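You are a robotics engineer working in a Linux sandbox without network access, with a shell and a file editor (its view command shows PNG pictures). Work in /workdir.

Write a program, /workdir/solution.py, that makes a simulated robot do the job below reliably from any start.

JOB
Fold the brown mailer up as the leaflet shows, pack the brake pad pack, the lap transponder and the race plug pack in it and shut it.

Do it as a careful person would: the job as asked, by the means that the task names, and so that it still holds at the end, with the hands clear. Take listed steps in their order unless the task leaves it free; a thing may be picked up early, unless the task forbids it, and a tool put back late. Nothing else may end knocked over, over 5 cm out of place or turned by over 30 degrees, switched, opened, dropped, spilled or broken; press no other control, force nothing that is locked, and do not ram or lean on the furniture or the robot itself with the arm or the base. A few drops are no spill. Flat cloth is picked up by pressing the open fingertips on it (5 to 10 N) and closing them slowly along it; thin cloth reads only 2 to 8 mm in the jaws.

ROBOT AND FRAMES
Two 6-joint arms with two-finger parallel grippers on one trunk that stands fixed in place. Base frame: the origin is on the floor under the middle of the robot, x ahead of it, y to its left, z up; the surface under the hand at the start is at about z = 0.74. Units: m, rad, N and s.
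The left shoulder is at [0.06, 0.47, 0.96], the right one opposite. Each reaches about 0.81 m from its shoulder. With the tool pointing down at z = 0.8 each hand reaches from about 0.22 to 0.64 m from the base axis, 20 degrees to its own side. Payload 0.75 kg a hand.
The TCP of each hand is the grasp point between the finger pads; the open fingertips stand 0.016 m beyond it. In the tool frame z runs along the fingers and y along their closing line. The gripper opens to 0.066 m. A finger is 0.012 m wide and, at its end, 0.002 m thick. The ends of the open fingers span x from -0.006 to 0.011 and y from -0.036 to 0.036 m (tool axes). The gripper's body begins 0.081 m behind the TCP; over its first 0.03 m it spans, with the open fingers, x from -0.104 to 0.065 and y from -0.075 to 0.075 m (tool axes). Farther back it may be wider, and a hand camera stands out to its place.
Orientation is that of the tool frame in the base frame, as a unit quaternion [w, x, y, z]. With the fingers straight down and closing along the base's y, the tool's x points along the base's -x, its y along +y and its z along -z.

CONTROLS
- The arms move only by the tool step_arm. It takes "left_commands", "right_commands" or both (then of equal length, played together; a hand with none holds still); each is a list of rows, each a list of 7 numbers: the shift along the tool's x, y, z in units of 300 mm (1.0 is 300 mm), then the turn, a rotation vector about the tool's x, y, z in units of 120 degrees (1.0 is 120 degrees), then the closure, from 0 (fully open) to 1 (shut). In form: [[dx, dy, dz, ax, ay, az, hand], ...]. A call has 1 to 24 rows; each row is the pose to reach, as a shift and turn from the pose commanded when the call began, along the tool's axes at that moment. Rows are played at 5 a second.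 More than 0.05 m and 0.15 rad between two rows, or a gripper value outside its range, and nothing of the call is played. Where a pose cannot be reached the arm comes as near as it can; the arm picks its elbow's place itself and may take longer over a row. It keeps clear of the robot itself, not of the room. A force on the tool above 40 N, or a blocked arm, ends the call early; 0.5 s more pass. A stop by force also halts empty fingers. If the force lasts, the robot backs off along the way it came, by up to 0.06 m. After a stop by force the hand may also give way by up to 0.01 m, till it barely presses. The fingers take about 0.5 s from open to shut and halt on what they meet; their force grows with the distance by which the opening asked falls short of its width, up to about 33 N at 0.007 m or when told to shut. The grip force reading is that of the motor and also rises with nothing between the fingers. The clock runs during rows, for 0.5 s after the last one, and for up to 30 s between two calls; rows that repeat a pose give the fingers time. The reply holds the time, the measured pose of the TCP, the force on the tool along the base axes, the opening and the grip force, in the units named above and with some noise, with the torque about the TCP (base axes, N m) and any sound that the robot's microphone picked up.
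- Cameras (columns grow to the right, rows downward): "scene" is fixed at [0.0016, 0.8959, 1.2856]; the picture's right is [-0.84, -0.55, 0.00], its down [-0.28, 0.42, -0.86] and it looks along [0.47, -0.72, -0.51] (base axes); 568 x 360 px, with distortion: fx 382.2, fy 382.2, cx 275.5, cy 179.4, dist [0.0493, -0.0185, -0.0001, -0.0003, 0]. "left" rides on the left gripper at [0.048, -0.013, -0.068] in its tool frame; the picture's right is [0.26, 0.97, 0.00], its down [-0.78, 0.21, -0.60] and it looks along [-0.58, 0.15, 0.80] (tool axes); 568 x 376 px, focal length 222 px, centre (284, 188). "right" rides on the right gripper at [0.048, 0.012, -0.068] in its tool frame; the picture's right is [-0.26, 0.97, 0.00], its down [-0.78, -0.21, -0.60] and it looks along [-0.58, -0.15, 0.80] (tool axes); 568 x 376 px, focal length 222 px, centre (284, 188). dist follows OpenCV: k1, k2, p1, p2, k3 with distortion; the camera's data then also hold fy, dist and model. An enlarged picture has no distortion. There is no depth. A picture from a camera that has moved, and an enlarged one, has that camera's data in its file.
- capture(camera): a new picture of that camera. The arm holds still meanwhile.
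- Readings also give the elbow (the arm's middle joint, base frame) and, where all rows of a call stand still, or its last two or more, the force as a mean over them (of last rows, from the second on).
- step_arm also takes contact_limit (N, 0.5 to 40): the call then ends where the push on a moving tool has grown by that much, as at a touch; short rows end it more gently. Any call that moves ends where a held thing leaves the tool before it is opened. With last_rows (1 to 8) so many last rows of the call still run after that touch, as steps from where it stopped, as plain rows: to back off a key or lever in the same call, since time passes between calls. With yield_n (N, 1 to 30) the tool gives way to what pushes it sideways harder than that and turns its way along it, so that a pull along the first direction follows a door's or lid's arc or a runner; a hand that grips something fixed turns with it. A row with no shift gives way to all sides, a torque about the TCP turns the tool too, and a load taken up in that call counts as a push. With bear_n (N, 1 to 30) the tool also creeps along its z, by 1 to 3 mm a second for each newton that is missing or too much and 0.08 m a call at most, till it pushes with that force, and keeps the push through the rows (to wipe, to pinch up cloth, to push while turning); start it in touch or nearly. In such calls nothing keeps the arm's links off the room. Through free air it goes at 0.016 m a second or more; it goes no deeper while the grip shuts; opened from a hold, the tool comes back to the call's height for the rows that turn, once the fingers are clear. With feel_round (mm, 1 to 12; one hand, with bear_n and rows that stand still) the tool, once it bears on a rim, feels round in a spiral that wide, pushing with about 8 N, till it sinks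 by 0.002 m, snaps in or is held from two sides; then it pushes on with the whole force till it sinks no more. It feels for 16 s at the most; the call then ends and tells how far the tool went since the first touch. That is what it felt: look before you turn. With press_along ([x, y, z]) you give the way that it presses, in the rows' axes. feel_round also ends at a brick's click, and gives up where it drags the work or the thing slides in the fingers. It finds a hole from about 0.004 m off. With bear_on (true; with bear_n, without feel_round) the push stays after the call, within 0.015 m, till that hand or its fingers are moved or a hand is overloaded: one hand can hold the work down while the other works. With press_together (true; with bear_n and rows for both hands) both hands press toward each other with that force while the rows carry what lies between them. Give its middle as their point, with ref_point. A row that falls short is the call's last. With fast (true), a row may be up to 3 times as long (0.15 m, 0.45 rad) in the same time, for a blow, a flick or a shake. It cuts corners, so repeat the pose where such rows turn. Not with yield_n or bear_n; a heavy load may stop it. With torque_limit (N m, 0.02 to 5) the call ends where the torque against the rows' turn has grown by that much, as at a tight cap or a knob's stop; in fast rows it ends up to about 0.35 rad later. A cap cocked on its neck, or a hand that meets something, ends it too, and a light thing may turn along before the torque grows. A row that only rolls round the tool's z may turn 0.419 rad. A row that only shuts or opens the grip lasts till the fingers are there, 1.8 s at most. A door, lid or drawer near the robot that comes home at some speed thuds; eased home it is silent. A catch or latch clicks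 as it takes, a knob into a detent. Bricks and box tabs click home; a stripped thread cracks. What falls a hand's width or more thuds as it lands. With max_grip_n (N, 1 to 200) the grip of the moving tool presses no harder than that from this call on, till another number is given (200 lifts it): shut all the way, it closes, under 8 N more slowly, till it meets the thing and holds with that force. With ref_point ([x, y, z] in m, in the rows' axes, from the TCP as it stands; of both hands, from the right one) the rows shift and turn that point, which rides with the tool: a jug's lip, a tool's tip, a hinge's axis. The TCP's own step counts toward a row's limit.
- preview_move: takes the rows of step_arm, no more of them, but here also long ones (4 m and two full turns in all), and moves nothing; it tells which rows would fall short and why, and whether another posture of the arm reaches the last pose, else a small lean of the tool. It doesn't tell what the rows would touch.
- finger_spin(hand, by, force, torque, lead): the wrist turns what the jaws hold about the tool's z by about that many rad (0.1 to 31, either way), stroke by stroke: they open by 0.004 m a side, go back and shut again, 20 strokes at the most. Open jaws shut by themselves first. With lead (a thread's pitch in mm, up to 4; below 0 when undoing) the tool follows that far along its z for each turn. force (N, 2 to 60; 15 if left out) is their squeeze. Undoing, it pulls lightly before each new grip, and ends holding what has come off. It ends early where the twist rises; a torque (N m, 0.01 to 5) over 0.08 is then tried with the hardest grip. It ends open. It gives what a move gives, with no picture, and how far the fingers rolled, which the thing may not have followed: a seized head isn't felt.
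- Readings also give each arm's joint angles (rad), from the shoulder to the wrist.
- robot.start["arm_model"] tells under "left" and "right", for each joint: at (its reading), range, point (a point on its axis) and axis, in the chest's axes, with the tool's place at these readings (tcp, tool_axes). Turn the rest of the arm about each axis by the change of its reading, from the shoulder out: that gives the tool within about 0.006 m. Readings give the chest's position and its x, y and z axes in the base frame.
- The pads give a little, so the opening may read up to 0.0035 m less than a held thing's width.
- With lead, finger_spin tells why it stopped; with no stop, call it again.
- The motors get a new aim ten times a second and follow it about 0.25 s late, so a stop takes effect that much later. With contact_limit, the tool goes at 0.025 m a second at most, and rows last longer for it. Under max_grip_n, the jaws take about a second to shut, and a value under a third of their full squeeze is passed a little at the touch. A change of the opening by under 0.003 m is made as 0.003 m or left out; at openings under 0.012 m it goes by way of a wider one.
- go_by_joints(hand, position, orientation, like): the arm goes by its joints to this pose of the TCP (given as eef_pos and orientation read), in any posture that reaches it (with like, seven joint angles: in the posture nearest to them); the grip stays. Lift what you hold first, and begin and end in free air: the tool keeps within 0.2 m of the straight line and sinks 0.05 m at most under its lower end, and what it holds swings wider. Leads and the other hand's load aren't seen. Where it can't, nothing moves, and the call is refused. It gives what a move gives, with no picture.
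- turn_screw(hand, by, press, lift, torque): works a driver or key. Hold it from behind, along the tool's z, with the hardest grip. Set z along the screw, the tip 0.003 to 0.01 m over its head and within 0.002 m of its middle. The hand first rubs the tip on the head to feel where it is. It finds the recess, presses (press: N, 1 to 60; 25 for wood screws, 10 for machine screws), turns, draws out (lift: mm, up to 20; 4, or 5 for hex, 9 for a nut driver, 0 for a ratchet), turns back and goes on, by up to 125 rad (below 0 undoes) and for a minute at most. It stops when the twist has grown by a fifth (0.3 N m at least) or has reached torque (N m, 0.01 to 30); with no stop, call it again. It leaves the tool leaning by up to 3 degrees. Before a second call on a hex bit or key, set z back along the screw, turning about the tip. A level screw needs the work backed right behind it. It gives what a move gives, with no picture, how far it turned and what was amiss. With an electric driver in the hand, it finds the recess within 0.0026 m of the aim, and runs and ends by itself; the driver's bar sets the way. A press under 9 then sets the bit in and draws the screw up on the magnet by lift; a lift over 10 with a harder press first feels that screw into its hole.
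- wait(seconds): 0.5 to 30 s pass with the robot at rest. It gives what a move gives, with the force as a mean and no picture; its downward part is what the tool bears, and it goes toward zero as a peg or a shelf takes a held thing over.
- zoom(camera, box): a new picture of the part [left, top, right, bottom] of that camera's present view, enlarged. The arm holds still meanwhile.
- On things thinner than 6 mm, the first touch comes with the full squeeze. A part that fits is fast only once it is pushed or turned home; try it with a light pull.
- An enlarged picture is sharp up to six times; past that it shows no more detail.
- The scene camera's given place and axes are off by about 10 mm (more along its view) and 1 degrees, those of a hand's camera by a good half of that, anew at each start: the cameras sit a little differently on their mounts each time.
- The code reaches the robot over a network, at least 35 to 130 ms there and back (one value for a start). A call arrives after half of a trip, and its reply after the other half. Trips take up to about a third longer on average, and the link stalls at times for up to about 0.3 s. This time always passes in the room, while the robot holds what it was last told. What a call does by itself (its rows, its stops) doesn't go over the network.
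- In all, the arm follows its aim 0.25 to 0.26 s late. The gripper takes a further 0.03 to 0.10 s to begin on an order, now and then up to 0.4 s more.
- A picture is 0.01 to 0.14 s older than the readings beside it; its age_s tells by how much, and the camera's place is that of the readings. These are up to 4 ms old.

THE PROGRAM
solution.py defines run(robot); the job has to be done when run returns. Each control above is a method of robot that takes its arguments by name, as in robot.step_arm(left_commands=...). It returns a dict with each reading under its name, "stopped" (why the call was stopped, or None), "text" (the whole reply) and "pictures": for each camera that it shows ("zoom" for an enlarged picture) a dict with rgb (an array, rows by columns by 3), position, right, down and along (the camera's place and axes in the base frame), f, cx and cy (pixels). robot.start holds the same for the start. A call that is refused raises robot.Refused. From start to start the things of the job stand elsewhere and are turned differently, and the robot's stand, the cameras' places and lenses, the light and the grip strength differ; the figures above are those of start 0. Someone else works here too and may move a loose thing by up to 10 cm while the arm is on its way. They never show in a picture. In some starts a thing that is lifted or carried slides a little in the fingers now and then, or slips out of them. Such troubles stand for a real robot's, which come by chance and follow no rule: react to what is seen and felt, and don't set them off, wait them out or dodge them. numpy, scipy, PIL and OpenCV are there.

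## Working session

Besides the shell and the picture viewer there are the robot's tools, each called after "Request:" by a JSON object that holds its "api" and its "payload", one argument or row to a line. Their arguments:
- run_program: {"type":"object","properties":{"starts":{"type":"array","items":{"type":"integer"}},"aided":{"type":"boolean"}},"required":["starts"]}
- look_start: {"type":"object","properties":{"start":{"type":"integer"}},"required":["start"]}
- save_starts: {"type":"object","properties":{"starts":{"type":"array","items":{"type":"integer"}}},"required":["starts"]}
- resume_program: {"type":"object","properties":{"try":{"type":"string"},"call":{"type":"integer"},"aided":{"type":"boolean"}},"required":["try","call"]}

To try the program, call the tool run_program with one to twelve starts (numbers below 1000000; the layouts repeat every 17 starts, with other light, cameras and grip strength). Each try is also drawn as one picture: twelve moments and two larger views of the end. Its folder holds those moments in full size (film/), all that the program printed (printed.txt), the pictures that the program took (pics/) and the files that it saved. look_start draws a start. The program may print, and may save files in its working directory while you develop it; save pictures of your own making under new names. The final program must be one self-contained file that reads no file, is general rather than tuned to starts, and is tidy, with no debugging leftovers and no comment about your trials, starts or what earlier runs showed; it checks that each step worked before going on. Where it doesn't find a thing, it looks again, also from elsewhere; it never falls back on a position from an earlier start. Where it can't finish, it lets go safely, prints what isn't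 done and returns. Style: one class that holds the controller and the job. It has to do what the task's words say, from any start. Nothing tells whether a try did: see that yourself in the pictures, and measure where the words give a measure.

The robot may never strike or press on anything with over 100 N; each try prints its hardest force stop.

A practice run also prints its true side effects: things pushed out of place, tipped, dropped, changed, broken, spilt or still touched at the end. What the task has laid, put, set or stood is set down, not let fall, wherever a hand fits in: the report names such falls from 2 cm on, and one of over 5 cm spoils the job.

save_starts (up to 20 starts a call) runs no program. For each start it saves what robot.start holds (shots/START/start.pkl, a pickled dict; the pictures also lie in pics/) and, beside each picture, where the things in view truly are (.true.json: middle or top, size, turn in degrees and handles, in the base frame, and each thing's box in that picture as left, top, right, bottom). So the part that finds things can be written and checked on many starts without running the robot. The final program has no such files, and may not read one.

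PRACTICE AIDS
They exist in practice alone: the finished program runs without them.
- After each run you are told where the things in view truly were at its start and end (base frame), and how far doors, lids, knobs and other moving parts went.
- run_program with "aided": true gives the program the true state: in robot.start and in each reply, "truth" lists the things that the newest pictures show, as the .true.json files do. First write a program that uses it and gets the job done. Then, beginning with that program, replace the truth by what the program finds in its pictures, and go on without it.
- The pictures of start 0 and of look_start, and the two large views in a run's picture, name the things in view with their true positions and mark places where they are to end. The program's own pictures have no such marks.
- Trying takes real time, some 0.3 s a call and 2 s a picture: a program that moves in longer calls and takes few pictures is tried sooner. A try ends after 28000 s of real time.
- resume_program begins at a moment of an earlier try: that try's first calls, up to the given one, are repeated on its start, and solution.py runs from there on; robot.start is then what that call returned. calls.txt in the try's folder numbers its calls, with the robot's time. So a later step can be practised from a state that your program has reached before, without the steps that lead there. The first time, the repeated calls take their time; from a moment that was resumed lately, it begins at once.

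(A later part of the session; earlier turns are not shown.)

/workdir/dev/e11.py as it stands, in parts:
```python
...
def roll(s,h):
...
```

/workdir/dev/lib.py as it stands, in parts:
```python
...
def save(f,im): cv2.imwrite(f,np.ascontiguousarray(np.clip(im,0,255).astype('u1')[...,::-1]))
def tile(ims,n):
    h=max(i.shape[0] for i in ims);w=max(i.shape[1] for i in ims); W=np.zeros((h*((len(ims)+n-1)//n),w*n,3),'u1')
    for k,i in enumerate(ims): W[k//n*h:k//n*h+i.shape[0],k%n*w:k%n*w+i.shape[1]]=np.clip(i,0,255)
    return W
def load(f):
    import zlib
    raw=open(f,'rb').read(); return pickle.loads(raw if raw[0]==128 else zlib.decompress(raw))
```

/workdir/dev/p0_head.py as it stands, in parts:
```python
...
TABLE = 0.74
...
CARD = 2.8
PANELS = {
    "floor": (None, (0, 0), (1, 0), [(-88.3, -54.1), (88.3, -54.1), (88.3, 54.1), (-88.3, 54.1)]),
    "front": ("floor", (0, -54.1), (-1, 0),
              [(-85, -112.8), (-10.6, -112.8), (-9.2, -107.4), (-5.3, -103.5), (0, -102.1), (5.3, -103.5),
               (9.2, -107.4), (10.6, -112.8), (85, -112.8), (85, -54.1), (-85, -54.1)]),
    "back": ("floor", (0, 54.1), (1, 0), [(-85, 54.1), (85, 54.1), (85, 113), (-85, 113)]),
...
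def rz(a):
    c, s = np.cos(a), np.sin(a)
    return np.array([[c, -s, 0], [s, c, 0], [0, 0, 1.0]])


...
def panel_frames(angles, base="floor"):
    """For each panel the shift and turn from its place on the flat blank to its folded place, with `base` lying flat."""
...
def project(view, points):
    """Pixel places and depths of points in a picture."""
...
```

```bash
cd /workdir; cat dev/p6_fold.py
```

```text
    # ---------------------------------------------------------------- front and back walls

    def start_front(self, hand):
        """Lifts the blank's front edge, gets a finger under it and breaks the front crease over that finger."""
        other, front = OTHER[hand], self.towards(hand, 0, -1, 0)
        lifter, holder = self.tool(hand, 0, 7, 0), self.tool(other, 39, 0, 0)
        self.play(**{other: self.line(other, self.spot(other, 15, 92, 60), holder, 0.03),
                     hand: self.line(hand, self.spot(hand, 10, -78, 60), lifter, FULL_OPEN)})
        self.hold(other, 0, 92, holder, 0.03)
        self.base = "back"
        self.observe("back", cameras=[hand])
        for angle, force in ((42, 11), (46, 13), (50, 14), (50, 15)):
            if self.angles["back"] > 11.5:
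                break
            self.raise_edge(hand, "front", (0, -103.7), (0, 1), lifter, "back", angle, 15, force)
            self.observe("back", cameras=[hand])
        if self.angles["back"] < 7:
            raise Stuck("the front edge did not come up")
        axes, point = self.tool(hand, 0, 23, 0), (22, -104)
        under = self.against(hand, "front", point, axes, FULL_OPEN, front) - 0.002 * UP
        self.play(**{hand: self.route(hand, [dict(tip=under + 0.012 * front + 0.008 * UP, axes=axes, speed=0.06),
                                             dict(tip=under, speed=0.03)])})
        self.lift_off(other, 45)
        bend = np.degrees(np.arcsin(min(self.local(under + self.toe(axes, FULL_OPEN, front))[2] / 48, 0.8)))
        holder = self.tool(other, 41, 0, 0)
        floor = self.spot(other, 34, 17, CARD) - self.toe(holder, 0.036)
        self.play(**{other: self.route(other, [dict(tip=floor + 0.045 * UP, axes=holder, gap=0.036),
                                               dict(tip=floor + 0.018 * UP, speed=0.07)])})
        self.say("under", cams=(hand,))
        self.base = "floor"
        self.angles["front"] = bend
        first = (bend, (22, -101), (0, 23, 0), FULL_OPEN, 4)
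        bent, push = self.against(hand, "front", first[1], axes, FULL_OPEN, front), self.facing(hand, "front", (0, 1, 4))
        ramp = np.linspace(0.1, 1, 10)
        self.play(**{hand: [(under + (bent - under) * s, axes, 0.0, push * s) for s in ramp],
                     other: [(floor + 0.018 * UP * max(1 - 1.5 * s, 0), holder, self.closure[other], -UP * 28 * s) for s in ramp]})
        self.observe("front", cameras=[hand])
        high = (72, (22, -100), (18, 20, 0), FULL_OPEN, 3)
        self.braced(hand, self.sweep(hand, "front", "front", [first, high], front, 4), 28)
        self.wait(5)
        self.say("72", cams=(hand,))
        self.braced(hand, self.sweep(hand, "front", "front", [high, (32, (22, -101), (12, 21, 0), FULL_OPEN, 0)], front, 7))
        self.angles["front"] = 38
        self.lift_off(other, 15)

    def fold_front(self, hand, angle=152):
        """Folds the half raised front wall far enough over that it springs back to upright."""
        other, front = OTHER[hand], self.towards(hand, 0, -1, 0)
        self.hold(other, 33, 39, self.tool(other, 33, 0, 0), 0.025, height=15)
        self.observe("front", cameras=[hand])
        point = (22, -100)
        stops = [(32, (22, -101), (12, 21, 0), FULL_OPEN, 0), (70, point, (16, 25, 2), 0.06, 4), (100, point, (16, 31, 12), 0.04, 4.5),
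                 (125, point, (16, 35, 18), 0.028, 5), (angle, point, (16, 38, 23), 0.018, 5)]
        self.braced(hand, self.sweep(hand, "front", "front", stops[:4], front))
        self.braced(hand, self.sweep(hand, "front", "front", stops[3:], front, 2), 21)
        self.wait(6)
        self.say("front over", cams=(hand,))
        back = [(*stop[:4], stop[4] * share) for stop, share in zip(stops[:0:-1], (1, 0.7, 0.2, 0))]
        self.braced(hand, self.sweep(hand, "front", "front", back, front, 7), 21)
        self.angles.update({"front": 87, "left front ear": -12, "right front ear": -12})
        self.move(hand, self.goal[hand][0] + self.towards(hand, 0.02, 0, 0.05))
        self.lift_off(other, 80)
        self.park(*HANDS)
        self.observe("front", "back", "left front ear", "right front ear")

    def start_back(self, hand):
        """Raises the back wall part of the way, with a finger under a wing and the lid as a lever."""
        other, wing, point, finger = OTHER[hand], hand + " wing", (113, 180), self.towards(hand, 1, 1, 0)
        holder = self.tool(other, 28, 0, 0)
        self.play(**{hand: self.line(hand, self.spot(hand, 150, 140, 100), self.tool(hand, 30, 0, 45), FULL_OPEN),
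                     other: self.line(other, self.spot(other, 20, -10, 90), holder, 0.02)})
        self.hold(other, 0, -13, holder, 0.02)
        self.observe("back", cameras=[hand])
        now = max(self.angles["back"] - 3, 2)
        stops = [(now, point, (43, 0, 90), FULL_OPEN, 0), (now + 9, point, (43, 0, 85), FULL_OPEN, 1),
                 (max(now + 10, 35), point, (46, 0, 60), FULL_OPEN, 1.5), (76, point, (52, 0, 15), FULL_OPEN, 1.5)]
        rows = self.sweep(hand, wing, "back", stops, finger, 3)
        rows = [(np.maximum(tip, [-1, -1, TABLE + 0.002 - self.toe(axes, FULL_OPEN)[2]]), axes, *rest) for tip, axes, *rest in rows]
        self.come(hand, rows[0], (32, 0, 35), (26, 0, 3), speed=0.04)
        self.braced(hand, rows)
        self.wait(5)
        self.say("72", cams=(hand,))
        self.braced(hand, self.sweep(hand, wing, "back", [stops[-1], (25, point, (46, 0, 60), FULL_OPEN, 0)], finger))
        self.angles["back"] = 33
        self.move(hand, self.goal[hand][0] + self.towards(hand, 0.075, 0, 0.015))
        self.lift_off(other, 75)

    def fold_back(self, hand, angle=151):
        """Folds the half raised back wall far enough over that it springs back to upright."""
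        other, high, above = OTHER[hand], (55, 0, 0), (22, 0, 0)
        holder = self.tool(other, 32, 0, 0)
        self.move(other, self.spot(other, 190, 15, 65), holder, 0.06)
        self.hold(other, 193, 15, holder, 0.06)
        self.observe("back", cameras=HANDS)
        now = self.angles["back"]
        lever = [(now - 4, (58, 234), (53, 8, 0), 0, 0), (now + 8, (58, 234), (53, 6, 0), 0, 0.7), (max(now + 10, 76), (58, 232), high, 0, 1), (120, (50, 230), (45, -10, 0), 0, 1),
                 (140, (30, 224), above, 0, 1)]
        slide = [(140, (30, 210), above, 0, 1), (angle - 6, (20, 150), above, 0, 2.5), (angle - 1, (10, 120), above, 0, 4)]
        press = [(angle - 1, (10, 112), above, 0, 4), (angle, (10, 106), above, 0, 7)]
        rows = self.sweep(hand, "tuck", "back", lever, step=4)
        self.come(hand, rows[0], (85, 0, 25), (30, 0, 5))
        self.braced(hand, rows + self.sweep(hand, "lid", "back", slide) + self.sweep(hand, "back", "back", press))
        self.wait(6)
        self.say("back over", cams=(hand, other))
        self.braced(hand, self.sweep(hand, "lid", "back", slide[::-1]) + self.sweep(hand, "tuck", "back", lever[:1:-1]))
        self.angles.update(back=87, lid=5)
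        self.move(hand, self.goal[hand][0] + self.towards(hand, 0.1, 0, 0.01))
        self.lift_off(other, 60)
        self.park(*HANDS)
        self.observe("back", "lid", "front")

    # ---------------------------------------------------------------- ears and side walls

    def fold_ear(self, hand, wall, angle):
        """Pushes an ear in, low down, where the push does not lean its wall."""
        name, (sign, heights, slants) = "%s %s ear" % (hand, wall), EAR_PUSH[wall]
        points, now = [(121, sign * (54 + height)) for height in heights], self.angles[name]
        stops = [(now - 13, points[0], slants[0], 0, 0), (now + 8, points[0], slants[0], 0, 1.5),
                 (90, points[1], slants[1], 0, 1.7), (angle, points[2], slants[2], 0, 2)]
        if wall == "back":
            self.hop(hand, ASIDE, slants[0])
        rows = self.sweep(hand, name, name, stops, step=6)
        self.come(hand, rows[0], (70, 0, 65), (30, 0, 15))
        self.braced(hand, rows)
        self.wait(6)
        self.say(name + " over", cams=(hand,))
        self.braced(hand, self.sweep(hand, name, name, [stops[-1], (76, points[1], slants[1], 0, 0)], step=8))
        self.angles[name] = 92
        self.play(**{hand: self.route(hand, [dict(tip=self.goal[hand][0] + self.towards(hand, 0.06, 0, 0.04)),
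                                             dict(tip=self.spot(hand, *ASIDE), gap=FULL_OPEN)])})
        self.hop(hand, *PARK)
        self.observe(name, wall, cameras=[hand])

    def right_wall(self, hand, wall):
        """Pushes the front or back wall upright again."""
        now = self.angles[wall]
        if wall == "front":
            rows = self.sweep(hand, wall, wall, [(now - 16, (55, -97), (25, 5, 0), 0, 0), (92, (55, -97), (25, 5, 0), 0, 1)])
            self.come(hand, rows[0], (30, 0, 50))
        else:
            rows = self.sweep(hand, hand + " wing", wall, [(now - 9, (112, 176), (55, 0, 0), 0, 0),
                                                           (88.5 - 0.55 * self.angles["lid"], (112, 176), (55, 0, 0), 0, 0.3)], step=2)
            self.come(hand, rows[0], (70, -40, 20), (45, 0, 10))
        self.braced(hand, rows + rows[-1:] + rows[::-2])
        self.angles[wall] = 86
        self.move(hand, self.goal[hand][0] + self.towards(hand, 0.06, 0, 0.06 if wall == "front" else 0.01))
        self.park(hand)
        self.observe(wall, cameras=[hand])

    def fold_ears(self, hand):
        other = OTHER[hand]
        holder = self.tool(other, 32, 0, 0)
        self.move(other, self.spot(other, 175, 0, 70), holder, 0.06)
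        self.hold(other, 162, 0, holder, 0.06)
        self.observe(cameras=[hand])
        self.fold_ear(hand, "front", 156)
        self.fold_ear(hand, "back", 158)
        for wall in ("front", "back"):
            if self.angles[wall] < 83:
                self.right_wall(hand, wall)
        self.lift_off(other, 60)
        self.park(other)

    def start_side(self, hand):
        """Lifts the edge of a side flap, wedges a finger under it and breaks its first crease."""
        creases, out = [hand + name for name in (" outer", " top", " inner")], self.towards(hand, 1, 0, 0)
        inner = creases[2]
        self.raise_edge(hand, inner, (210.5, -8), (-1, 0), self.tool(hand, 15, 0, 90), inner, 47, 12, 13)
        self.angles[inner] = 8
        self.move(hand, self.goal[hand][0] + 0.02 * UP)
        self.observe(inner, cameras=[hand])
        slant = (45, 0, 90)
        axes = self.tool(hand, *slant)
        toe = self.toe(axes, FULL_OPEN, out)
        self.play(**{hand: self.route(hand, [dict(tip=self.spot(hand, 222, -6, 25) - toe, axes=axes),
                                             dict(tip=self.spot(hand, 220, -6, 6) - toe, speed=0.06),
                                             dict(tip=self.spot(hand, 219, -6, 2) - toe, speed=0.025),
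                                             dict(tip=self.spot(hand, 203, -6, 2) - toe, speed=0.03, push=-2 * out)])})
        self.say("under", cams=(hand,))
        stops = [((1, 1, 7), (201, -6), slant, FULL_OPEN, 1), ((10, 6, 15), (197, -6), slant, FULL_OPEN, 1.4),
                 ((48, 6, 18), (194, -6), slant, FULL_OPEN, 1.4)]
        self.braced(hand, self.sweep(hand, inner, creases, stops, out))
        self.wait(2)
        self.say("48", cams=(hand,))
        self.braced(hand, self.sweep(hand, inner, creases, [stops[-1], ((12, 0, 5), (196, -6), slant, FULL_OPEN, 0)], out, 8))
        self.angles.update(zip(creases, (20, 2, 8)))
        self.move(hand, self.goal[hand][0] + 0.04 * out)
        self.observe(creases[0], inner, cameras=[hand])

    def roll_side(self, hand):
        """Rolls a side wall over the ears, pinches it together and pushes its tabs into their slots."""
        other, out = OTHER[hand], self.towards(hand, 1, 0, 0)
        creases = [hand + name for name in (" outer", " top", " inner")]
        inner, now, above = creases[2], np.array([self.angles[name] for name in creases]), (-6, 12, -90)
        over = ((90, 62, 23), (187, -6), (38, 11, -31), 0, 3.5)
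        rows = self.sweep(hand, inner, creases, [(now - [8, 0, 0], (197, -6), (43, 0, 0), 0, 0), ((45, 6, 18), (192, -6), (48, 0, 0), 0, 1.4),
                                                 ((90, 8, 20), (190, -6), (38, 8, -22), 0, 1.6), over])
        self.come(hand, rows[0], (35, 0, 12))
        self.braced(hand, rows)
        self.say("over", cams=(hand,))
        self.lift_off(other, 10)
        self.play(**{other: self.route(other, [dict(tip=self.spot(other, 50, -12, 72), axes=self.tool(other, 32, 12, -70)),
                                               dict(tip=self.spot(other, 120, -30, 100))])})
        self.park(other)
        self.observe(cameras=[other])
        stops = [((90, 65, 23), (192, -6), above, 0, 3.5), ((90, 65, 23), (192, -6), above, FULL_OPEN, 3.5),
                 ((90, 88, 25), (192, -6), above, 0.062, 3.5), ((90, 90, 45), (192, -6), above, 0.042, 3.5),
                 ((90, 90, 62), (198, -6), (-3, 12, -90), 0.032, 2)]
        self.play(**{hand: self.sweep(hand, inner, creases, [over, stops[0]]) + self.sweep(hand, inner, creases, stops[:2], -out)})
        self.play(**{hand: [(*row[:3], row[3] * UP) for row in self.sweep(hand, inner, creases, stops[1:], -out)]})
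        self.move(hand, self.spot(hand, 75, -6, 28), self.tool(hand, 0, 12, -90), speed=0.02)
        self.say("eased", cams=(other,))

    def lock_side(self, hand):
        """Pinches a rolled side wall together and rocks the hand, so that the inner finger drives the tabs into their slots."""
        self.sounds = []
        for attempt in range(5):
            upright, rocked = self.tool(hand, 2 + min(attempt, 2) * 2, 12, -90), self.tool(hand, -13 - attempt, 12, -90)
            self.play(squeeze=200, **{hand: self.route(hand, [dict(tip=self.spot(hand, 89.5 - max(gap, 8) / 2, -6, 28), axes=upright, gap=gap / 1000)
                                                              for gap in (26, 20, 14, 0, 0, 0, 0)[2 * (attempt > 0):]])})
            self.where("pinch", hand)
            if self.reading[hand + "_gripper_width"] > 0.0105:
                self.play(**{hand: self.route(hand, [dict(axes=self.tool(hand, tilt, 12, -90), push=-8 * UP) for tilt in (5, 8, 11, 11)])})
                self.where("freed", hand)
            swing = turn_vector(upright.T @ rocked)
            self.play(**{hand: self.route(hand, [dict(axes=upright @ turn(swing * s), push=-(7 + 2 * attempt) * UP)
                                                 for s in (0, 0.2, 0.4, 0.6, 0.8, 1, 1, 1)])})
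            self.where("rocked", hand)
            if self.sounds.count("click") >= 2:
                break
            self.play(**{hand: self.route(hand, [dict(axes=self.tool(hand, -8, 12, -90), gap=0.013)] * 3)})
        print("   sounds", attempt, self.sounds)
        self.angles.update({hand + " outer": 89.6, hand + " top": 80, hand + " inner": 99.5})
        self.play(**{hand: self.route(hand, [dict(axes=self.tool(hand, -6, 12, -90)), dict(gap=0.03), dict(), dict()])})
        self.move(hand, self.goal[hand][0] - 0.08 * self.goal[hand][1][:, 2])
        self.park(hand)
        self.observe(hand + " outer", hand + " inner")

    def fold_side(self, hand):
        other = OTHER[hand]
        holder = self.tool(other, 10, 18, -86)
        self.play(**{other: self.route(other, [dict(tip=self.spot(other, 60, -35, 110), axes=holder, gap=0),
                                               dict(tip=self.spot(other, 42, -24, 60))])})
        self.hold(other, 33, -8, holder, 0.0)
        self.observe(cameras=[hand])
        self.start_side(hand)
        self.roll_side(hand)
        self.lock_side(hand)

    # ---------------------------------------------------------------- the lid

    def fold_wings(self, angle=157):
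        """Breaks each wing's crease with a pinch, then squeezes both wings far over against each other."""
        wings, front = [hand + " wing" for hand in HANDS], self.towards("right", 0, -1, 0)
        grips = {hand: (hand + " wing", (92, 172), 27) for hand in HANDS}
        self.play(**{hand: self.line(hand, self.spot(hand, 160, 20, 180), self.tool(hand, 27, 4, 0)) for hand in HANDS})
        self.take(grips)
        self.bend(grips, dict(zip(wings, (0, 100))))
        self.wait(4)
        self.bend(grips, dict(zip(wings, (25, 42))))
        self.bend(grips, dict(zip(wings, (100, 42))))
        self.wait(4)
        self.bend(grips, dict.fromkeys(wings, 48))
        self.leave(*HANDS)
        self.observe(*wings, "lid")
        stops = [(a, (112.3, 176), (58, 4, 0), 0.0055 + 0.035 * np.sin(np.radians(max(a, 55))), force)
                 for a, force in ((32, 0), (50, 1), (65, 2), (90, 3), (115, 3), (135, 3), (angle, 2))]
        rows = {hand: self.sweep(hand, hand + " wing", hand + " wing", stops, front) for hand in HANDS}
        self.play(**{hand: self.route(hand, [dict(tip=tip - 0.05 * axes[:, 2] + 0.025 * UP, axes=axes, gap=0.035),
                                             dict(tip=tip - 0.03 * axes[:, 2]), dict(tip=tip, speed=0.07)])
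                     for hand, ((tip, axes, *_), *_) in rows.items()})
        self.play(**rows)
        self.wait(6)
        self.say("wings over")
        back = [(*stop[:4], 0) for stop in stops[:1:-1]]
        self.play(**{hand: self.sweep(hand, hand + " wing", hand + " wing", back, front, 8) for hand in HANDS})
        self.angles.update(dict.fromkeys(wings, 90))
        self.leave(*HANDS)
        self.park(*HANDS)
        self.observe(*wings, "lid")

    def roof(self, hand, stops):
        """Rows with one fingertip on the lid and one on the tuck.

        A stop is the two angles, the first finger's distance off the lid, the second one's from the tuck's
        crease, and the forces on lid and tuck.
        """
        rows = []
        for first, last in zip(stops[:1] + stops, stops):
            count = int(np.abs(np.subtract(first, last)) @ [1 / 2.5, 1 / 6, 0.3, 0, 0, 0]) + 2
            for lid, tuck, off, reach, on_lid, on_tuck in np.linspace(first, last, count)[1:]:
                self.angles.update(lid=lid, tuck=tuck)
                a, b = self.on(hand, "lid", (8, 190, -off)), self.on(hand, "tuck", (8, 217.3 + reach, 0))
                span = self.local(a) - self.local(b)
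                axes = self.tool(hand, 22, np.degrees(np.arctan2(span[2], span[1])), 0)
                rows.append(((a + b) / 2 - 0.005 * axes[:, 0], axes, max(1 - np.linalg.norm(a - b) / FULL_OPEN, 0),
                             self.facing(hand, "tuck", (0, 0, on_tuck)) + self.facing(hand, "lid", (0, 0, on_lid))))
                self.trace(rows[-1])
        return rows

    def shut(self, hand="right"):
        other, back = OTHER[hand], self.towards(hand, 0, 1, 0)
        self.hop(other, (200, -10, 130), (25, -5, 180))
        self.hold(other, 91.5, -22, self.tool(other, 38, 0, 180), 0.044, force=22, w=61)
        self.observe("lid", "tuck", cameras=[hand])
        grips = {hand: ("tuck", (30, 231), 18)}
        self.move(hand, self.spot(hand, 120, 10, 245))
        self.take(grips)
        self.bend(grips, dict(tuck=105, lid=-16))
        self.wait(4)
        self.say("105")
        self.bend(grips, dict(tuck=55, lid=5))
        self.leave(hand)
        self.move(hand, self.spot(hand, 50, -25, 215), gap=FULL_OPEN)
        self.observe("lid", "tuck", cameras=[hand])
        now, point, slant = self.angles["lid"], (12, 203), (22, 5, 0)
        stops = [(now - 6, point, slant, FULL_OPEN, 0), (now + 8, point, slant, FULL_OPEN, 2), (50, point, slant, FULL_OPEN, 2.5),
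                 (62, point, (22, 0, 0), FULL_OPEN, 3), (33, point, (22, -14, 0), FULL_OPEN, 0), (30, (4, 190), (22, -22, 0), FULL_OPEN, 0)]
        rows = self.sweep(hand, "lid", "lid", stops[:4], back, 3)
        self.come(hand, rows[0], (0, 0, 60))
        self.braced(hand, rows, 22)
        self.wait(2)
        self.braced(hand, self.sweep(hand, "lid", "lid", stops[3:], back), 22)
        self.say("lid bent", cams=HANDS)
        stops = [(35, 45, 5, 39, 0, 0), (38, 70, 5, 39, 0, 1.5), (41, 90, 5, 39, 0, 2), (44, 116, 4, 39, 0, 3), (50, 114, 0, 39, 0.5, 2.8),
                 (62, 110, 0, 39, 2, 2.3), (70, 102, 0, 30, 4, 1.5), (78, 90, 0, 19, 4, 0), (80, 20, 0, 22, 4, 0), (91, -15, 0, 22, 6, 0)]
        self.braced(hand, self.roof(hand, stops[:6]), 22)
        self.say("62", cams=HANDS)
        self.braced(hand, self.roof(hand, stops[5:]), 22)
        self.wait(4)
        self.angles["tuck"] = 89
        self.lift_off(hand, 50)
        self.lift_off(other, 30)
        self.park(hand)
        self.move(other, self.spot(other, 200, -10, 130))
        self.hop(other, *PARK)
        self.observe("lid", "tuck")
```

```bash
cd /workdir; cat dev/p9_dev.py dev/f2.py dev/build.py dev/lib.py dev/ed.py dev/pics.py dev/keep.sh dev/g4.py dev/dry.py; ls data data/*| head -150; du -sh data; ls
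```

```text
    # dev helpers
    def trouble(self, text):
        print("TROUBLE", " | ".join(l for l in text.split("\n") if not l.startswith(("left_", "right_", "chest", "left joints", "right joints"))))
    def truth(self, reply=None):
        reply = self.seen if reply is None else reply
        return {t["name"].replace("brown mailer ", ""): t for t in reply.get("truth") or []}
    def say(self, label="", cams=("scene",), half=0.25, centre=(0, 20, 70)):
        d = {}; V = []
        for c in cams:
            if c == "scene":
                v = self.view_of("scene", self.scene0)
                px, z = project(v, self.at(*centre)); h = half * v["f"] / z / 1.5
                H, W = v["image"].shape[:2]
                V.append(self.look("scene", [max(px[0] - 1.58 * h, 0), max(px[1] - h, 0), min(px[0] + 1.58 * h, W), min(px[1] + h, H)]))
            else:
                V.append(self.look(c))
            d.update(self.truth())
        s = " ".join("%s=%.1f" % ("".join(w[0] for w in n.split()).upper() if " " in n else n, t["now"]) for n, t in sorted(d.items()) if "now" in t and abs(t["now"] - self.__dict__.setdefault("told", {}).get(n, 0)) > .6 and not self.told.update({n: t["now"]}))
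        m = d.get("brown mailer")
        if m: s += " | M %s %s t%s" % (self.local(np.array(m["centre"])).round(0), round(m["yaw"] - np.degrees(self.place[2]), 1), m["tilt"])
        self.dump(); self.keep(label, V, d)
        print("[%s t=%.0f #%d]" % (label, self.reading["time"], self.robot.n), s, "|", " ".join("%s %s/%s" % (h[0], self.local(self.tip(h)[0]).round(1), (self.local(self.tip(h)[0]) - self.local(self.goal[h][0])).round(1)) for h in HANDS if self.tip(h)[0][2] < .9))
        return d
    def observe(self, *creases, cameras=None): self.fix(self.say("obs:" + ",".join(creases), ("left", "right", "scene")))
    def packed(self, name, hand):
        d = self.say("packed " + name, (hand,)); self.fix(d)
        print("    ", *["%s %s %.0f t%s;" % (n[:5], self.local(np.array(d[n]["centre"]) + [*self.gauge[:2], 0]).round(0), d[n]["yaw"] - np.degrees(self.place[2]), d[n]["tilt"]) for n in THINGS if n in d and abs(d[n]["centre"][1]) < .15])
    def trace(self, row): pass
    def fix(self, d):
        m = d.get("brown mailer")
        if m and m["tilt"] < 2: self.place = np.r_[m["centre"][:2], np.radians(m["yaw"])] + self.gauge
        for n, t in d.items():
            k = n.replace(" wall", "").replace("lid wing", "wing").replace(" flap", "")
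            if "now" in t and k in self.angles: self.angles[k] = t["now"]
    def set_gauge(self):
        m = self.truth()["brown mailer"]; self.gauge = self.place - np.r_[m["centre"][:2], np.radians(m["yaw"])]; print("gauge", self.gauge)
    def keep(self, label, views, truth=None):
        import pickle
        V = [dict(v, image=cv2.imencode(".png", np.clip(v["image"], 0, 255).round().astype("u1"))[1]) for v in views]
        pickle.dump(dict(label=label, views=V, truth=truth or self.truth(), place=self.place, angles=dict(self.angles), base=self.base, gauge=self.__dict__.get("gauge"),
                         hands={h: (*self.tip(h), self.reading[h + "_gripper_width"]) for h in HANDS}), open("o%03d.pkl" % self.robot.n, "wb"))
    def where(self, label, *hands):
        print("  ", label, " ".join("%s %s/%s g%.1f F%s" % (h[0], self.local(self.tip(h)[0]).round(1), (self.local(self.tip(h)[0]) - self.local(self.goal[h][0])).round(1), self.reading[h + "_gripper_width"] * 1000, (np.array(self.reading[h + "_force"]) @ rz(self.place[2])).round(0)) for h in hands), *[k for k in self.reading if not k.startswith(("left", "right", "chest", "time", "stopped", "text", "pictures", "truth"))])
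    def dump(self, name=None):
        import pickle
        d = {k: v for k, v in self.__dict__.items() if k not in ("robot", "seen", "views")}
        d["calls"] = self.robot.n; d["reading"] = {k: v for k, v in self.reading.items() if k != "pictures"}
        d["scene0"] = dict(self.scene0, rgb=np.zeros((360, 568, 3), "u1")[:self.scene0["rgb"].shape[0]])
        import zlib
        open("s%d.pkl" % self.robot.n, "wb").write(zlib.compress(pickle.dumps(d)))

class Counting:
    def __init__(self, robot, n=0):
        self.r, self.n, self.start, self.Refused = robot, n, robot.start, robot.Refused
    def __getattr__(self, name):
        def call(**kw):
            self.n += 1
            return getattr(self.r, name)(**kw)
        return call
np.set_printoptions(precision=4, suppress=True, linewidth=200)
def job(s):
    s.begin(); bench=s.choose_bench(); print('place',s.place,'bench',bench-BENCH,{k:v.round(3) for k,v in s.things.items()})
    s.dump()
    s.slide_to(bench); s.make_room([s.place]); s.survey(CLOSE_LOOKS); s.set_gauge(); s.say('ready')
    h='right' if placed(s.place,[0,.2])[1]>-.015 else 'left'
    s.start_front(h); s.fold_front(h); s.start_back(OTHER[h]); s.fold_back(OTHER[h])
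    s.slide_to(BENCH)
    for h in HANDS[::-1]: s.fold_ears(h)
    for h in HANDS[::-1]: s.fold_side(h)
    for n in THINGS: s.pack(n)
    s.fold_wings(); s.shut()
def run(robot):
    s=Packer(Counting(robot)); job(s)
"""build.py exp.py [state.pkl [calls]] -> solution.py (dev build)"""
import sys,glob,pickle,base64,zlib
src=''.join(open(f).read() for f in sorted(glob.glob('/workdir/dev/p[0-9]_*.py')))
if len(sys.argv)>2:
    raw=open(sys.argv[2],'rb').read()
    st=pickle.loads(raw if raw[0]==128 else zlib.decompress(raw))
    if len(sys.argv)>3: st['calls']=int(sys.argv[3])
    st['reading']={k:v for k,v in st['reading'].items() if k!='pictures'}
    if 'scene0' in st:
        import numpy as np
        st['scene0']=dict(st['scene0'],rgb=np.zeros_like(st['scene0']['rgb']))
    src+='\nSTATE=%r\n'%base64.b64encode(zlib.compress(pickle.dumps(st)))
    src+='''
def resumed(robot):
    import pickle,base64,zlib
    s=Packer(robot); s.__dict__.update(pickle.loads(zlib.decompress(base64.b64decode(STATE)))); s.robot=Counting(robot,s.calls); return s
'''
if len(sys.argv)>1: src+='\n'+open(sys.argv[1]).read()
open('/workdir/solution.py','w').write(src)
import glob,pickle,json
exec(''.join(open(f).read() for f in sorted(glob.glob('/workdir/dev/p[0-9]_*.py'))))
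class Fake:
    Refused=Exception
    def __init__(s,start): s.start=start
def shot(n): return pickle.load(open(f'/workdir/shots/{n}/start.pkl','rb'))
def true0(n):
    d={}
    for c in ['scene','left','right']:
        for t in json.load(open(f'/workdir/shots/{n}/pics/000_{c}.true.json'))['things']: d[t['name']]=t
    return d
def save(f,im): cv2.imwrite(f,np.ascontiguousarray(np.clip(im,0,255).astype('u1')[...,::-1]))
def tile(ims,n):
    h=max(i.shape[0] for i in ims);w=max(i.shape[1] for i in ims); W=np.zeros((h*((len(ims)+n-1)//n),w*n,3),'u1')
    for k,i in enumerate(ims): W[k//n*h:k//n*h+i.shape[0],k%n*w:k%n*w+i.shape[1]]=np.clip(i,0,255)
    return W
def load(f):
    import zlib
    raw=open(f,'rb').read(); return pickle.loads(raw if raw[0]==128 else zlib.decompress(raw))
def sub(p,a,b):
    p='/workdir/dev/'+p; s=open(p).read(); assert s.count(a)==1,(p,s.count(a),a); open(p,'w').write(s.replace(a,b))
def method(p,name,new):
    """replace method `name` (up to the next def/section) by `new`"""
    import re
    p='/workdir/dev/'+p; s=open(p).read(); i=s.index('    def %s('%name); m=re.search(r'\n\n    (def |@|# -----)',s[i:])
    j=i+m.start()+1 if m else len(s); open(p,'w').write(s[:i]+new.lstrip('\n')+s[j:])
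"""pics.py run[_startN] first count cols [scale] [filter]: montage of the run's pictures (negative first counts from the end)"""
import sys,glob,cv2,numpy as np
r=sys.argv[1].split('_'); run=glob.glob('/workdir/runs/%03d_start%s'%(int(r[0]),r[1] if len(r)>1 else '*'))[0]; fs=sorted(glob.glob(run+'/pics/*.png'),key=lambda f:int(f.split('/')[-1].split('_')[0]))
if len(sys.argv)>6: fs=[f for f in fs if any(k in f.split('/')[-1] for k in sys.argv[6].split(','))]
a=int(sys.argv[2]); n=int(sys.argv[3]); c=int(sys.argv[4]); sc=float(sys.argv[5]) if len(sys.argv)>5 else 1
fs=fs[a:][:n]; ims=[cv2.resize(cv2.imread(f),None,fx=sc,fy=sc,interpolation=cv2.INTER_AREA) for f in fs]
h=max(i.shape[0] for i in ims);w=max(i.shape[1] for i in ims); W=np.zeros((h*((len(ims)+c-1)//c),w*c,3),'u1')
for k,(i,f) in enumerate(zip(ims,fs)):
    i=(255*(i/255.)**.8).astype('u1'); cv2.putText(i,f.split('/')[-1][:-4],(3,14),0,.45,(0,255,255),1); W[k//c*h:k//c*h+i.shape[0],k%c*w:k%c*w+i.shape[1]]=i
cv2.imwrite('/tmp/a.png',W)
#!/bin/sh
for d in /workdir/runs/$1_start*; do n=$(basename $d | sed 's/start//'); mkdir -p /workdir/data/$n; cp $d/o*.pkl $d/s*.pkl $d/printed.txt /workdir/data/$n/ 2>/dev/null; done
def run(robot):
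    s=resumed(robot)
    s.lock_side('right'); s.fold_side('left')
    for n in THINGS: s.pack(n)
    s.fold_wings(); s.shut()
"""dry.py exp.py x y yaw | dry.py exp.py state.pkl"""
import sys
exec(open('/workdir/dev/lib.py').read()); exec(open('/workdir/dev/geo.py').read()); exec(open(sys.argv[1]).read())
s=Dry([float(a) for a in sys.argv[2:5]] if len(sys.argv)>4 else (.361,.004,-90))
for h in HANDS: s.jump(h,[.36,-SIDE[h]*.15,.88],lean(SIDE[h]*60,10,SIDE[h]*70))
if len(sys.argv)==3:
    st=load(sys.argv[2]); p=Packer(s.robot); p.__dict__.update(st)
    s.place,s.angles,s.closure,s.goal,s.base=p.place,p.angles,p.closure,p.goal,p.base
    for h in HANDS: s.jump(h,*p.goal[h],near=p.joints(h))
job(s); s.say('end')
pickle.dump(s.film,open('/tmp/film.pkl','wb'))
data:
047_0
047_2
047_7
049_13
049_15
049_6
049_7
052_15

data/047_0:
o020.pkl
o023.pkl
o034.pkl
o107.pkl
o108.pkl
o111.pkl
o119.pkl
o122.pkl
o129.pkl
o132.pkl
o142.pkl
o145.pkl
o154.pkl
o157.pkl
o161.pkl
o163.pkl
o166.pkl
o170.pkl
o174.pkl
o181.pkl
o184.pkl
o188.pkl
o195.pkl
o201.pkl
o209.pkl

data/047_2:
o020.pkl
o024.pkl
o070.pkl
o071.pkl
o074.pkl
o081.pkl
o084.pkl
o088.pkl
o090.pkl
o093.pkl
o097.pkl
o101.pkl
o108.pkl
o111.pkl
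o115.pkl
o122.pkl
o128.pkl
o136.pkl

data/047_7:
o020.pkl
o024.pkl
o070.pkl
o071.pkl
o074.pkl
o080.pkl
o083.pkl
o092.pkl
o095.pkl
o101.pkl
o104.pkl
o110.pkl
o113.pkl

data/049_13:
o020.pkl
o023.pkl
o069.pkl
o070.pkl
o075.pkl
o083.pkl
o088.pkl
o092.pkl
o096.pkl
o099.pkl
o105.pkl
o109.pkl
o116.pkl
o121.pkl
o125.pkl
o133.pkl
o139.pkl
o147.pkl
o154.pkl
o160.pkl
o166.pkl
o172.pkl
o178.pkl
o184.pkl
o190.pkl
o196.pkl
o202.pkl
o208.pkl
o213.pkl
o218.pkl
o224.pkl
o230.pkl
o236.pkl
o243.pkl
o250.pkl
o257.pkl
o262.pkl
o268.pkl
o274.pkl
o280.pkl
o287.pkl
o294.pkl
o301.pkl
o310.pkl
o316.pkl
o318.pkl
o321.pkl
o326.pkl
o330.pkl
o336.pkl
o340.pkl
o351.pkl
o356.pkl
o365.pkl
o371.pkl
o373.pkl
o376.pkl
o381.pkl
o385.pkl
o391.pkl
o395.pkl
o406.pkl
o412.pkl
o423.pkl
o427.pkl
o429.pkl
o434.pkl
o440.pkl
o451.pkl
o455.pkl
o457.pkl
o462.pkl
o468.pkl
o479.pkl
o483.pkl
o488.pkl
o500.pkl
269M	data
data
dev
pics
runs
shots
solution.py
start0
tools_mont.py
```

```bash
cd /workdir; cat > dev/obs.py <<'EOF'
exec(open('/workdir/dev/lib.py').read())
def obs(f):
    o=pickle.load(open(f,'rb'))
    for v in o['views']: v['image']=cv2.imdecode(v['image'],1).astype('f4')
    return o
def key(n): return n.replace(" wall", "").replace("lid wing", "wing").replace(" flap", "")
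def truth_state(o):
    d=o['truth']; ang=dict(o['angles']); known=set()
    for n,t in d.items():
        if 'now' in t and key(n) in ang: ang[key(n)]=t['now']; known.add(key(n))
    m=d.get('brown mailer')
    place=np.r_[m['centre'][:2],np.radians(m['yaw'])]+o['gauge'] if m else o['place']
    return place,ang,known,m
EOF
python3 - <<'EOF'
exec(open('/workdir/dev/obs.py').read())
for f in sorted(glob.glob('/workdir/data/049_13/o*.pkl')):
    o=pickle.load(open(f,'rb'))
    if not o['label'].startswith('obs'): continue
    p,a,k,m=truth_state(o)
    print(f[-7:-4],o['label'][4:],'|',((p-o['place'])*[1000,1000,57.3]).round(1),'z%.1f t%s'%((m['centre'][2]-.74)*1000,m['tilt']),' '.join('%s %.0f>%.0f'%(n,o['angles'][n],a[n]) for n in a if abs(a[n]-o['angles'][n])>2.5))
print(o['truth']['brown mailer'], o['truth']['lid'] if 'lid' in o['truth'] else list(o['truth']))
EOF
```

```text
075 back | [0. 0. 0.] z2.0 t0 
088 back | [2. 0. 0.] z16.0 t16 left outer 0>3 right outer 0>3
096 front | [3. 0. 2.] z1.0 t0 front 43>40
105 front | [0. 0. 0.] z1.0 t0 
116 front,back,left front ear,right front ear | [6. 0. 0.] z16.0 t16 front 87>84 left front ear -12>-8 right front ear -12>-8
121 back | [ 4. -1.  0.] z1.0 t0 
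133 back | [0. 1. 0.] z2.0 t0 
147 back,lid,front | [-3. -1.  1.] z2.0 t0 left back ear 0>-6
154  | [-16.1   9.   10.4] z1.0 t0 
160  | [-22.1   2.    8.4] z1.0 t0 
166  | [-24.1  -1.    7.4] z2.0 t0 
172  | [-24.1  -2.    7.4] z2.0 t0 
178  | [-22.1  -3.    8.4] z2.0 t0 
184  | [-22.1  -2.    7.4] z2.0 t0 
190  | [-24.1  -1.    6.4] z1.0 t0 
196  | [-21.1  -2.    5.4] z1.0 t0 
202  | [-18.1  -2.    5.4] z2.0 t0 
208  | [-15.1  -1.    4.4] z1.0 t0 
213  | [0. 0. 0.] z2.0 t0 back 87>79
224 right front ear,front | [0. 0. 0.] z2.0 t0 front 83>75
236 right back ear,back | [0. 0. 0.] z2.0 t0 back 79>76
243 front | [0. 0. 0.] z2.0 t0 
250 back | [1. 0. 0.] z2.0 t0 
257  | [1. 1. 0.] z2.0 t0 
268 left front ear,front | [0. 0. 0.] z2.0 t0 front 84>76
280 left back ear,back | [0. 0. 0.] z2.0 t0 back 84>76
287 front | [0. 0. 0.] z2.0 t0 
294 back | [0. 0. 0.] z2.0 t0 
301  | [ 4. -5.  0.] z1.0 t0 lid 5>1
316 right inner | [ 0. -2.  0.] z1.0 t0 right inner 8>1
326 right outer,right inner | [0. 0. 0.] z1.0 t0 right outer 20>25 right inner 8>1
336  | [0. 0. 0.] z1.0 t0 right top 62>84 right inner 23>10
351 right outer,right inner | [-1. -4.  0.] z1.0 t0 right front ear 93>90 right back ear 94>90 right top 80>70 right inner 99>109
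356  | [1. 1. 0.] z1.0 t0 
371 left inner | [-1.  2.  0.] z1.0 t0 left inner 8>1 right outer 90>86 right top 70>58 right inner 109>84
381 left outer,left inner | [ 1. -6.  1.] z1.0 t0 left inner 8>1 right inner 84>78
391  | [ 1. -9.  0.] z1.0 t0 left outer 90>0 left top 62>-0 left inner 23>0
406 left outer,left inner | [0. 0. 0.] z1.0 t0 left front ear 90>75 left outer 90>0 left top 80>-0 left inner 99>0 right outer 85>51 right top 58>51 right inner 78>64
434  | [ 4. -7.  0.] z1.0 t0 
462  | [0. 0. 1.] z1.0 t0 right front ear 87>80 right back ear 89>82 right outer 51>40 right top 51>48 right inner 64>60
488  | [0. 0. 0.] z1.0 t0 
500 left wing,right wing,lid | [-3. -1.  0.] z1.0 t0 right outer 40>48 right top 48>52 right inner 60>63
511 left wing,right wing,lid | [ 5. -7. -1.] z1.0 t0 left wing 90>83 right outer 48>43 right wing 90>97
516 lid,tuck | [0. 0. 0.] z1.0 t0 left front ear 74>83
527 lid,tuck | [0. 0. 0.] z1.0 t0 lid 5>1 right wing 97>93
548 lid,tuck | [-83. -10.  -1.] z1.0 t0 tuck 89>57 right back ear 84>88 right outer 43>41
{'name': 'brown mailer', 'centre': [0.293, -0.049, 0.741], 'size': [0.176, 0.108, 0.003], 'yaw': -86.0, 'tilt': 0, 'foot_top_z': [0.74, 0.743]} ['brown mailer', 'brake pad pack', 'inside', 'lap transponder', 'race plug pack', 'right lid wing', 'left lid wing', 'right inner wall', 'right wall top', 'left inner wall', 'left wall top', 'right back ear', 'right outer wall', 'left back ear', 'tuck flap', 'left outer wall']
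```

```bash
cd /workdir; sed -n 1,60p dev/geo.py
```

```text
# dev only: hand and box geometry for clearance checks and drawings
from scipy.spatial import ConvexHull
def boxpts(x,y,z): return np.array([(a,b,c) for a in x for b in y for c in z],float)
def hand_parts(hand,gap):
    g=gap*500; P={}
    for s,n in ((-1,'f-'),(1,'f+')):
        P[n]=np.vstack([boxpts((-2.5,7.5),(s*g,s*(g+2)),(16,)),boxpts((-19,22),(s*(g+5),s*(g+26)),(-35,)),boxpts((-19,22),(s*(g+7),s*(g+28)),(-60,))])
        P[n+'c']=boxpts((-20,22),(s*(g+4),s*(g+32)),(-60,-85))
    P['rail']=boxpts((-24,26),(-75,75),(-81,-108))
    P['house']=np.vstack([boxpts((-104,-60),(-23,23),(-81,-125)),boxpts((-25,),(-23,23),(-105,-135))])
    c=MOUNT[hand][0]*1000
    P['cam']=np.vstack([boxpts((42,65),(c[1]-13,c[1]+13),(-65,-90))])
    P['wrist']=boxpts((-30,35),(-30,30),(-108,-225))
    return {k:v/1000 for k,v in P.items()}
def draw_hand(im,view,hand,tip,axes,gap,col=(0,255,0)):
    for n,p in hand_parts(hand,gap).items():
        px=project(view,tip+(p-TIP)@axes.T)[0]
        cv2.polylines(im,[cv2.convexHull(px.astype(np.int32))],True,col,1)

def planes(p):
    return ConvexHull(p).equations
def cloud(p,step=.005):
    h=ConvexHull(p); out=[]
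    for t in p[h.simplices]:
        n=int(max(np.linalg.norm(t[0]-t[1]),np.linalg.norm(t[0]-t[2]),np.linalg.norm(t[1]-t[2]))/step)+1
        out+=[t[0]+(t[1]-t[0])*i/n+(t[2]-t[0])*j/n for i in range(n+1) for j in range(n+1-i)]
    return np.unique(np.round(np.array(out)/step*2),axis=0)*step/2
_pp={}
def panel_cloud(n):
    if n not in _pp:
        o=np.array(PANELS[n][3],float); pts=[]
        for a,b in zip(o,np.roll(o,-1,0)):
            k=int(np.linalg.norm(b-a)/2)+1; pts+=[a+(b-a)*i/k for i in range(k)]
        pts+=[(u,v) for u in np.arange(o[:,0].min(),o[:,0].max(),5) for v in np.arange(o[:,1].min(),o[:,1].max(),5) if cv2.pointPolygonTest(o.astype('f4'),(float(u),float(v)),False)>0]
        _pp[n]=np.c_[np.array(pts),np.full(len(pts),CARD/2)]
    return _pp[n]
_hp={}
def parts(hand,gap):
    k=(hand,round(gap,3))
    if k not in _hp: _hp[k]={n:(planes(p),p,cloud(p,.008)) for n,p in hand_parts(hand,gap).items()}
    return _hp[k]
def dist(eq,pts): return (pts@eq[:,:3].T+eq[:,3]).max(1).min()
from scipy.spatial import cKDTree
class Dry(Packer):
    """runs the job's motions on ideal arms and reports reach and clearance"""
    def __init__(s,place,start=5):
        Packer.__init__(s,Fake(shot(start))); s.place=np.array([place[0],place[1],np.radians(place[2])])
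        s.q={h:Packer.joints(s,h) for h in HANDS}; s.worst={}; s.track=[]; s.label='start'; s.rows=0; s.film=[]; s.reading=dict(s.reading)
    def joints(s,h): return s.q[h] if hasattr(s,'q') else Packer.joints(s,h)
    def mark(s,k,d):
        s.worst[k]=min(s.worst.get(k,9),d)
    def check(s,angles):
        F=panel_frames(angles,s.base); o,R=s.frame(); clouds={}; names={}; fore={}
        for h in HANDS:
            tcp,A,pts,_=chain(h,s.q[h]); P=parts(h,FULL_OPEN*(1-s.closure[h]))
            clouds[h]=np.vstack([tcp+c@A.T for _,_,c in P.values()]); names[h]=sum([[n]*len(c) for n,(_,_,c) in P.items()],[])
            fore[h]=np.linspace(pts[2],pts[3],40)
            for pn in PANELS:
                w=o+(F[pn][0]+panel_cloud(pn)@F[pn][1].T)@R.T/1000; l=(w-tcp)@A
                if np.linalg.norm(l-[0,0,-.07],axis=1).min()>.17: continue
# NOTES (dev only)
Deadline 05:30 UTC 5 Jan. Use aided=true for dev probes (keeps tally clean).
```

```bash
cd /workdir; cat >> dev/obs.py <<'EOF'
def wire(im,view,place,angles,base='floor',col=(0,255,0),k=1):
    F=panel_frames(angles,base); R=rz(place[2]); o=np.r_[place[:2],TABLE]
    for n,(sh,ax) in F.items():
        p=np.c_[np.array(PANELS[n][3],float),np.full(len(PANELS[n][3]),CARD/2)]
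        w=o+(sh+p@ax.T)@R.T/1000
        for a,b in zip(w,np.roll(w,-1,0)):
            px,d=project(view,np.linspace(a,b,12))
            for q,e in zip(px,d):
                if e>.02 and abs(q).max()<3000: cv2.circle(im,(int(q[0]*k*16-8),int(q[1]*k*16-8)),10,col,-1,cv2.LINE_AA,4)
def bright(im): return np.ascontiguousarray((255*(np.clip(im,0,255)/255.)**.8).astype('u1'))
EOF
python3 - <<'EOF'
exec(open('/workdir/dev/obs.py').read())
ims=[]
for n in (88,96,116,133):
    o=obs('/workdir/data/049_13/o%03d.pkl'%n); p,a,k,m=truth_state(o)
    for v in o['views']:
        im=bright(v['image']); wire(im,v,p if m['tilt']<2 else o['place'],a,o['base']); ims.append(im)
save('/tmp/a.png',tile(ims,3))
EOF
```

```text
(no output)
```

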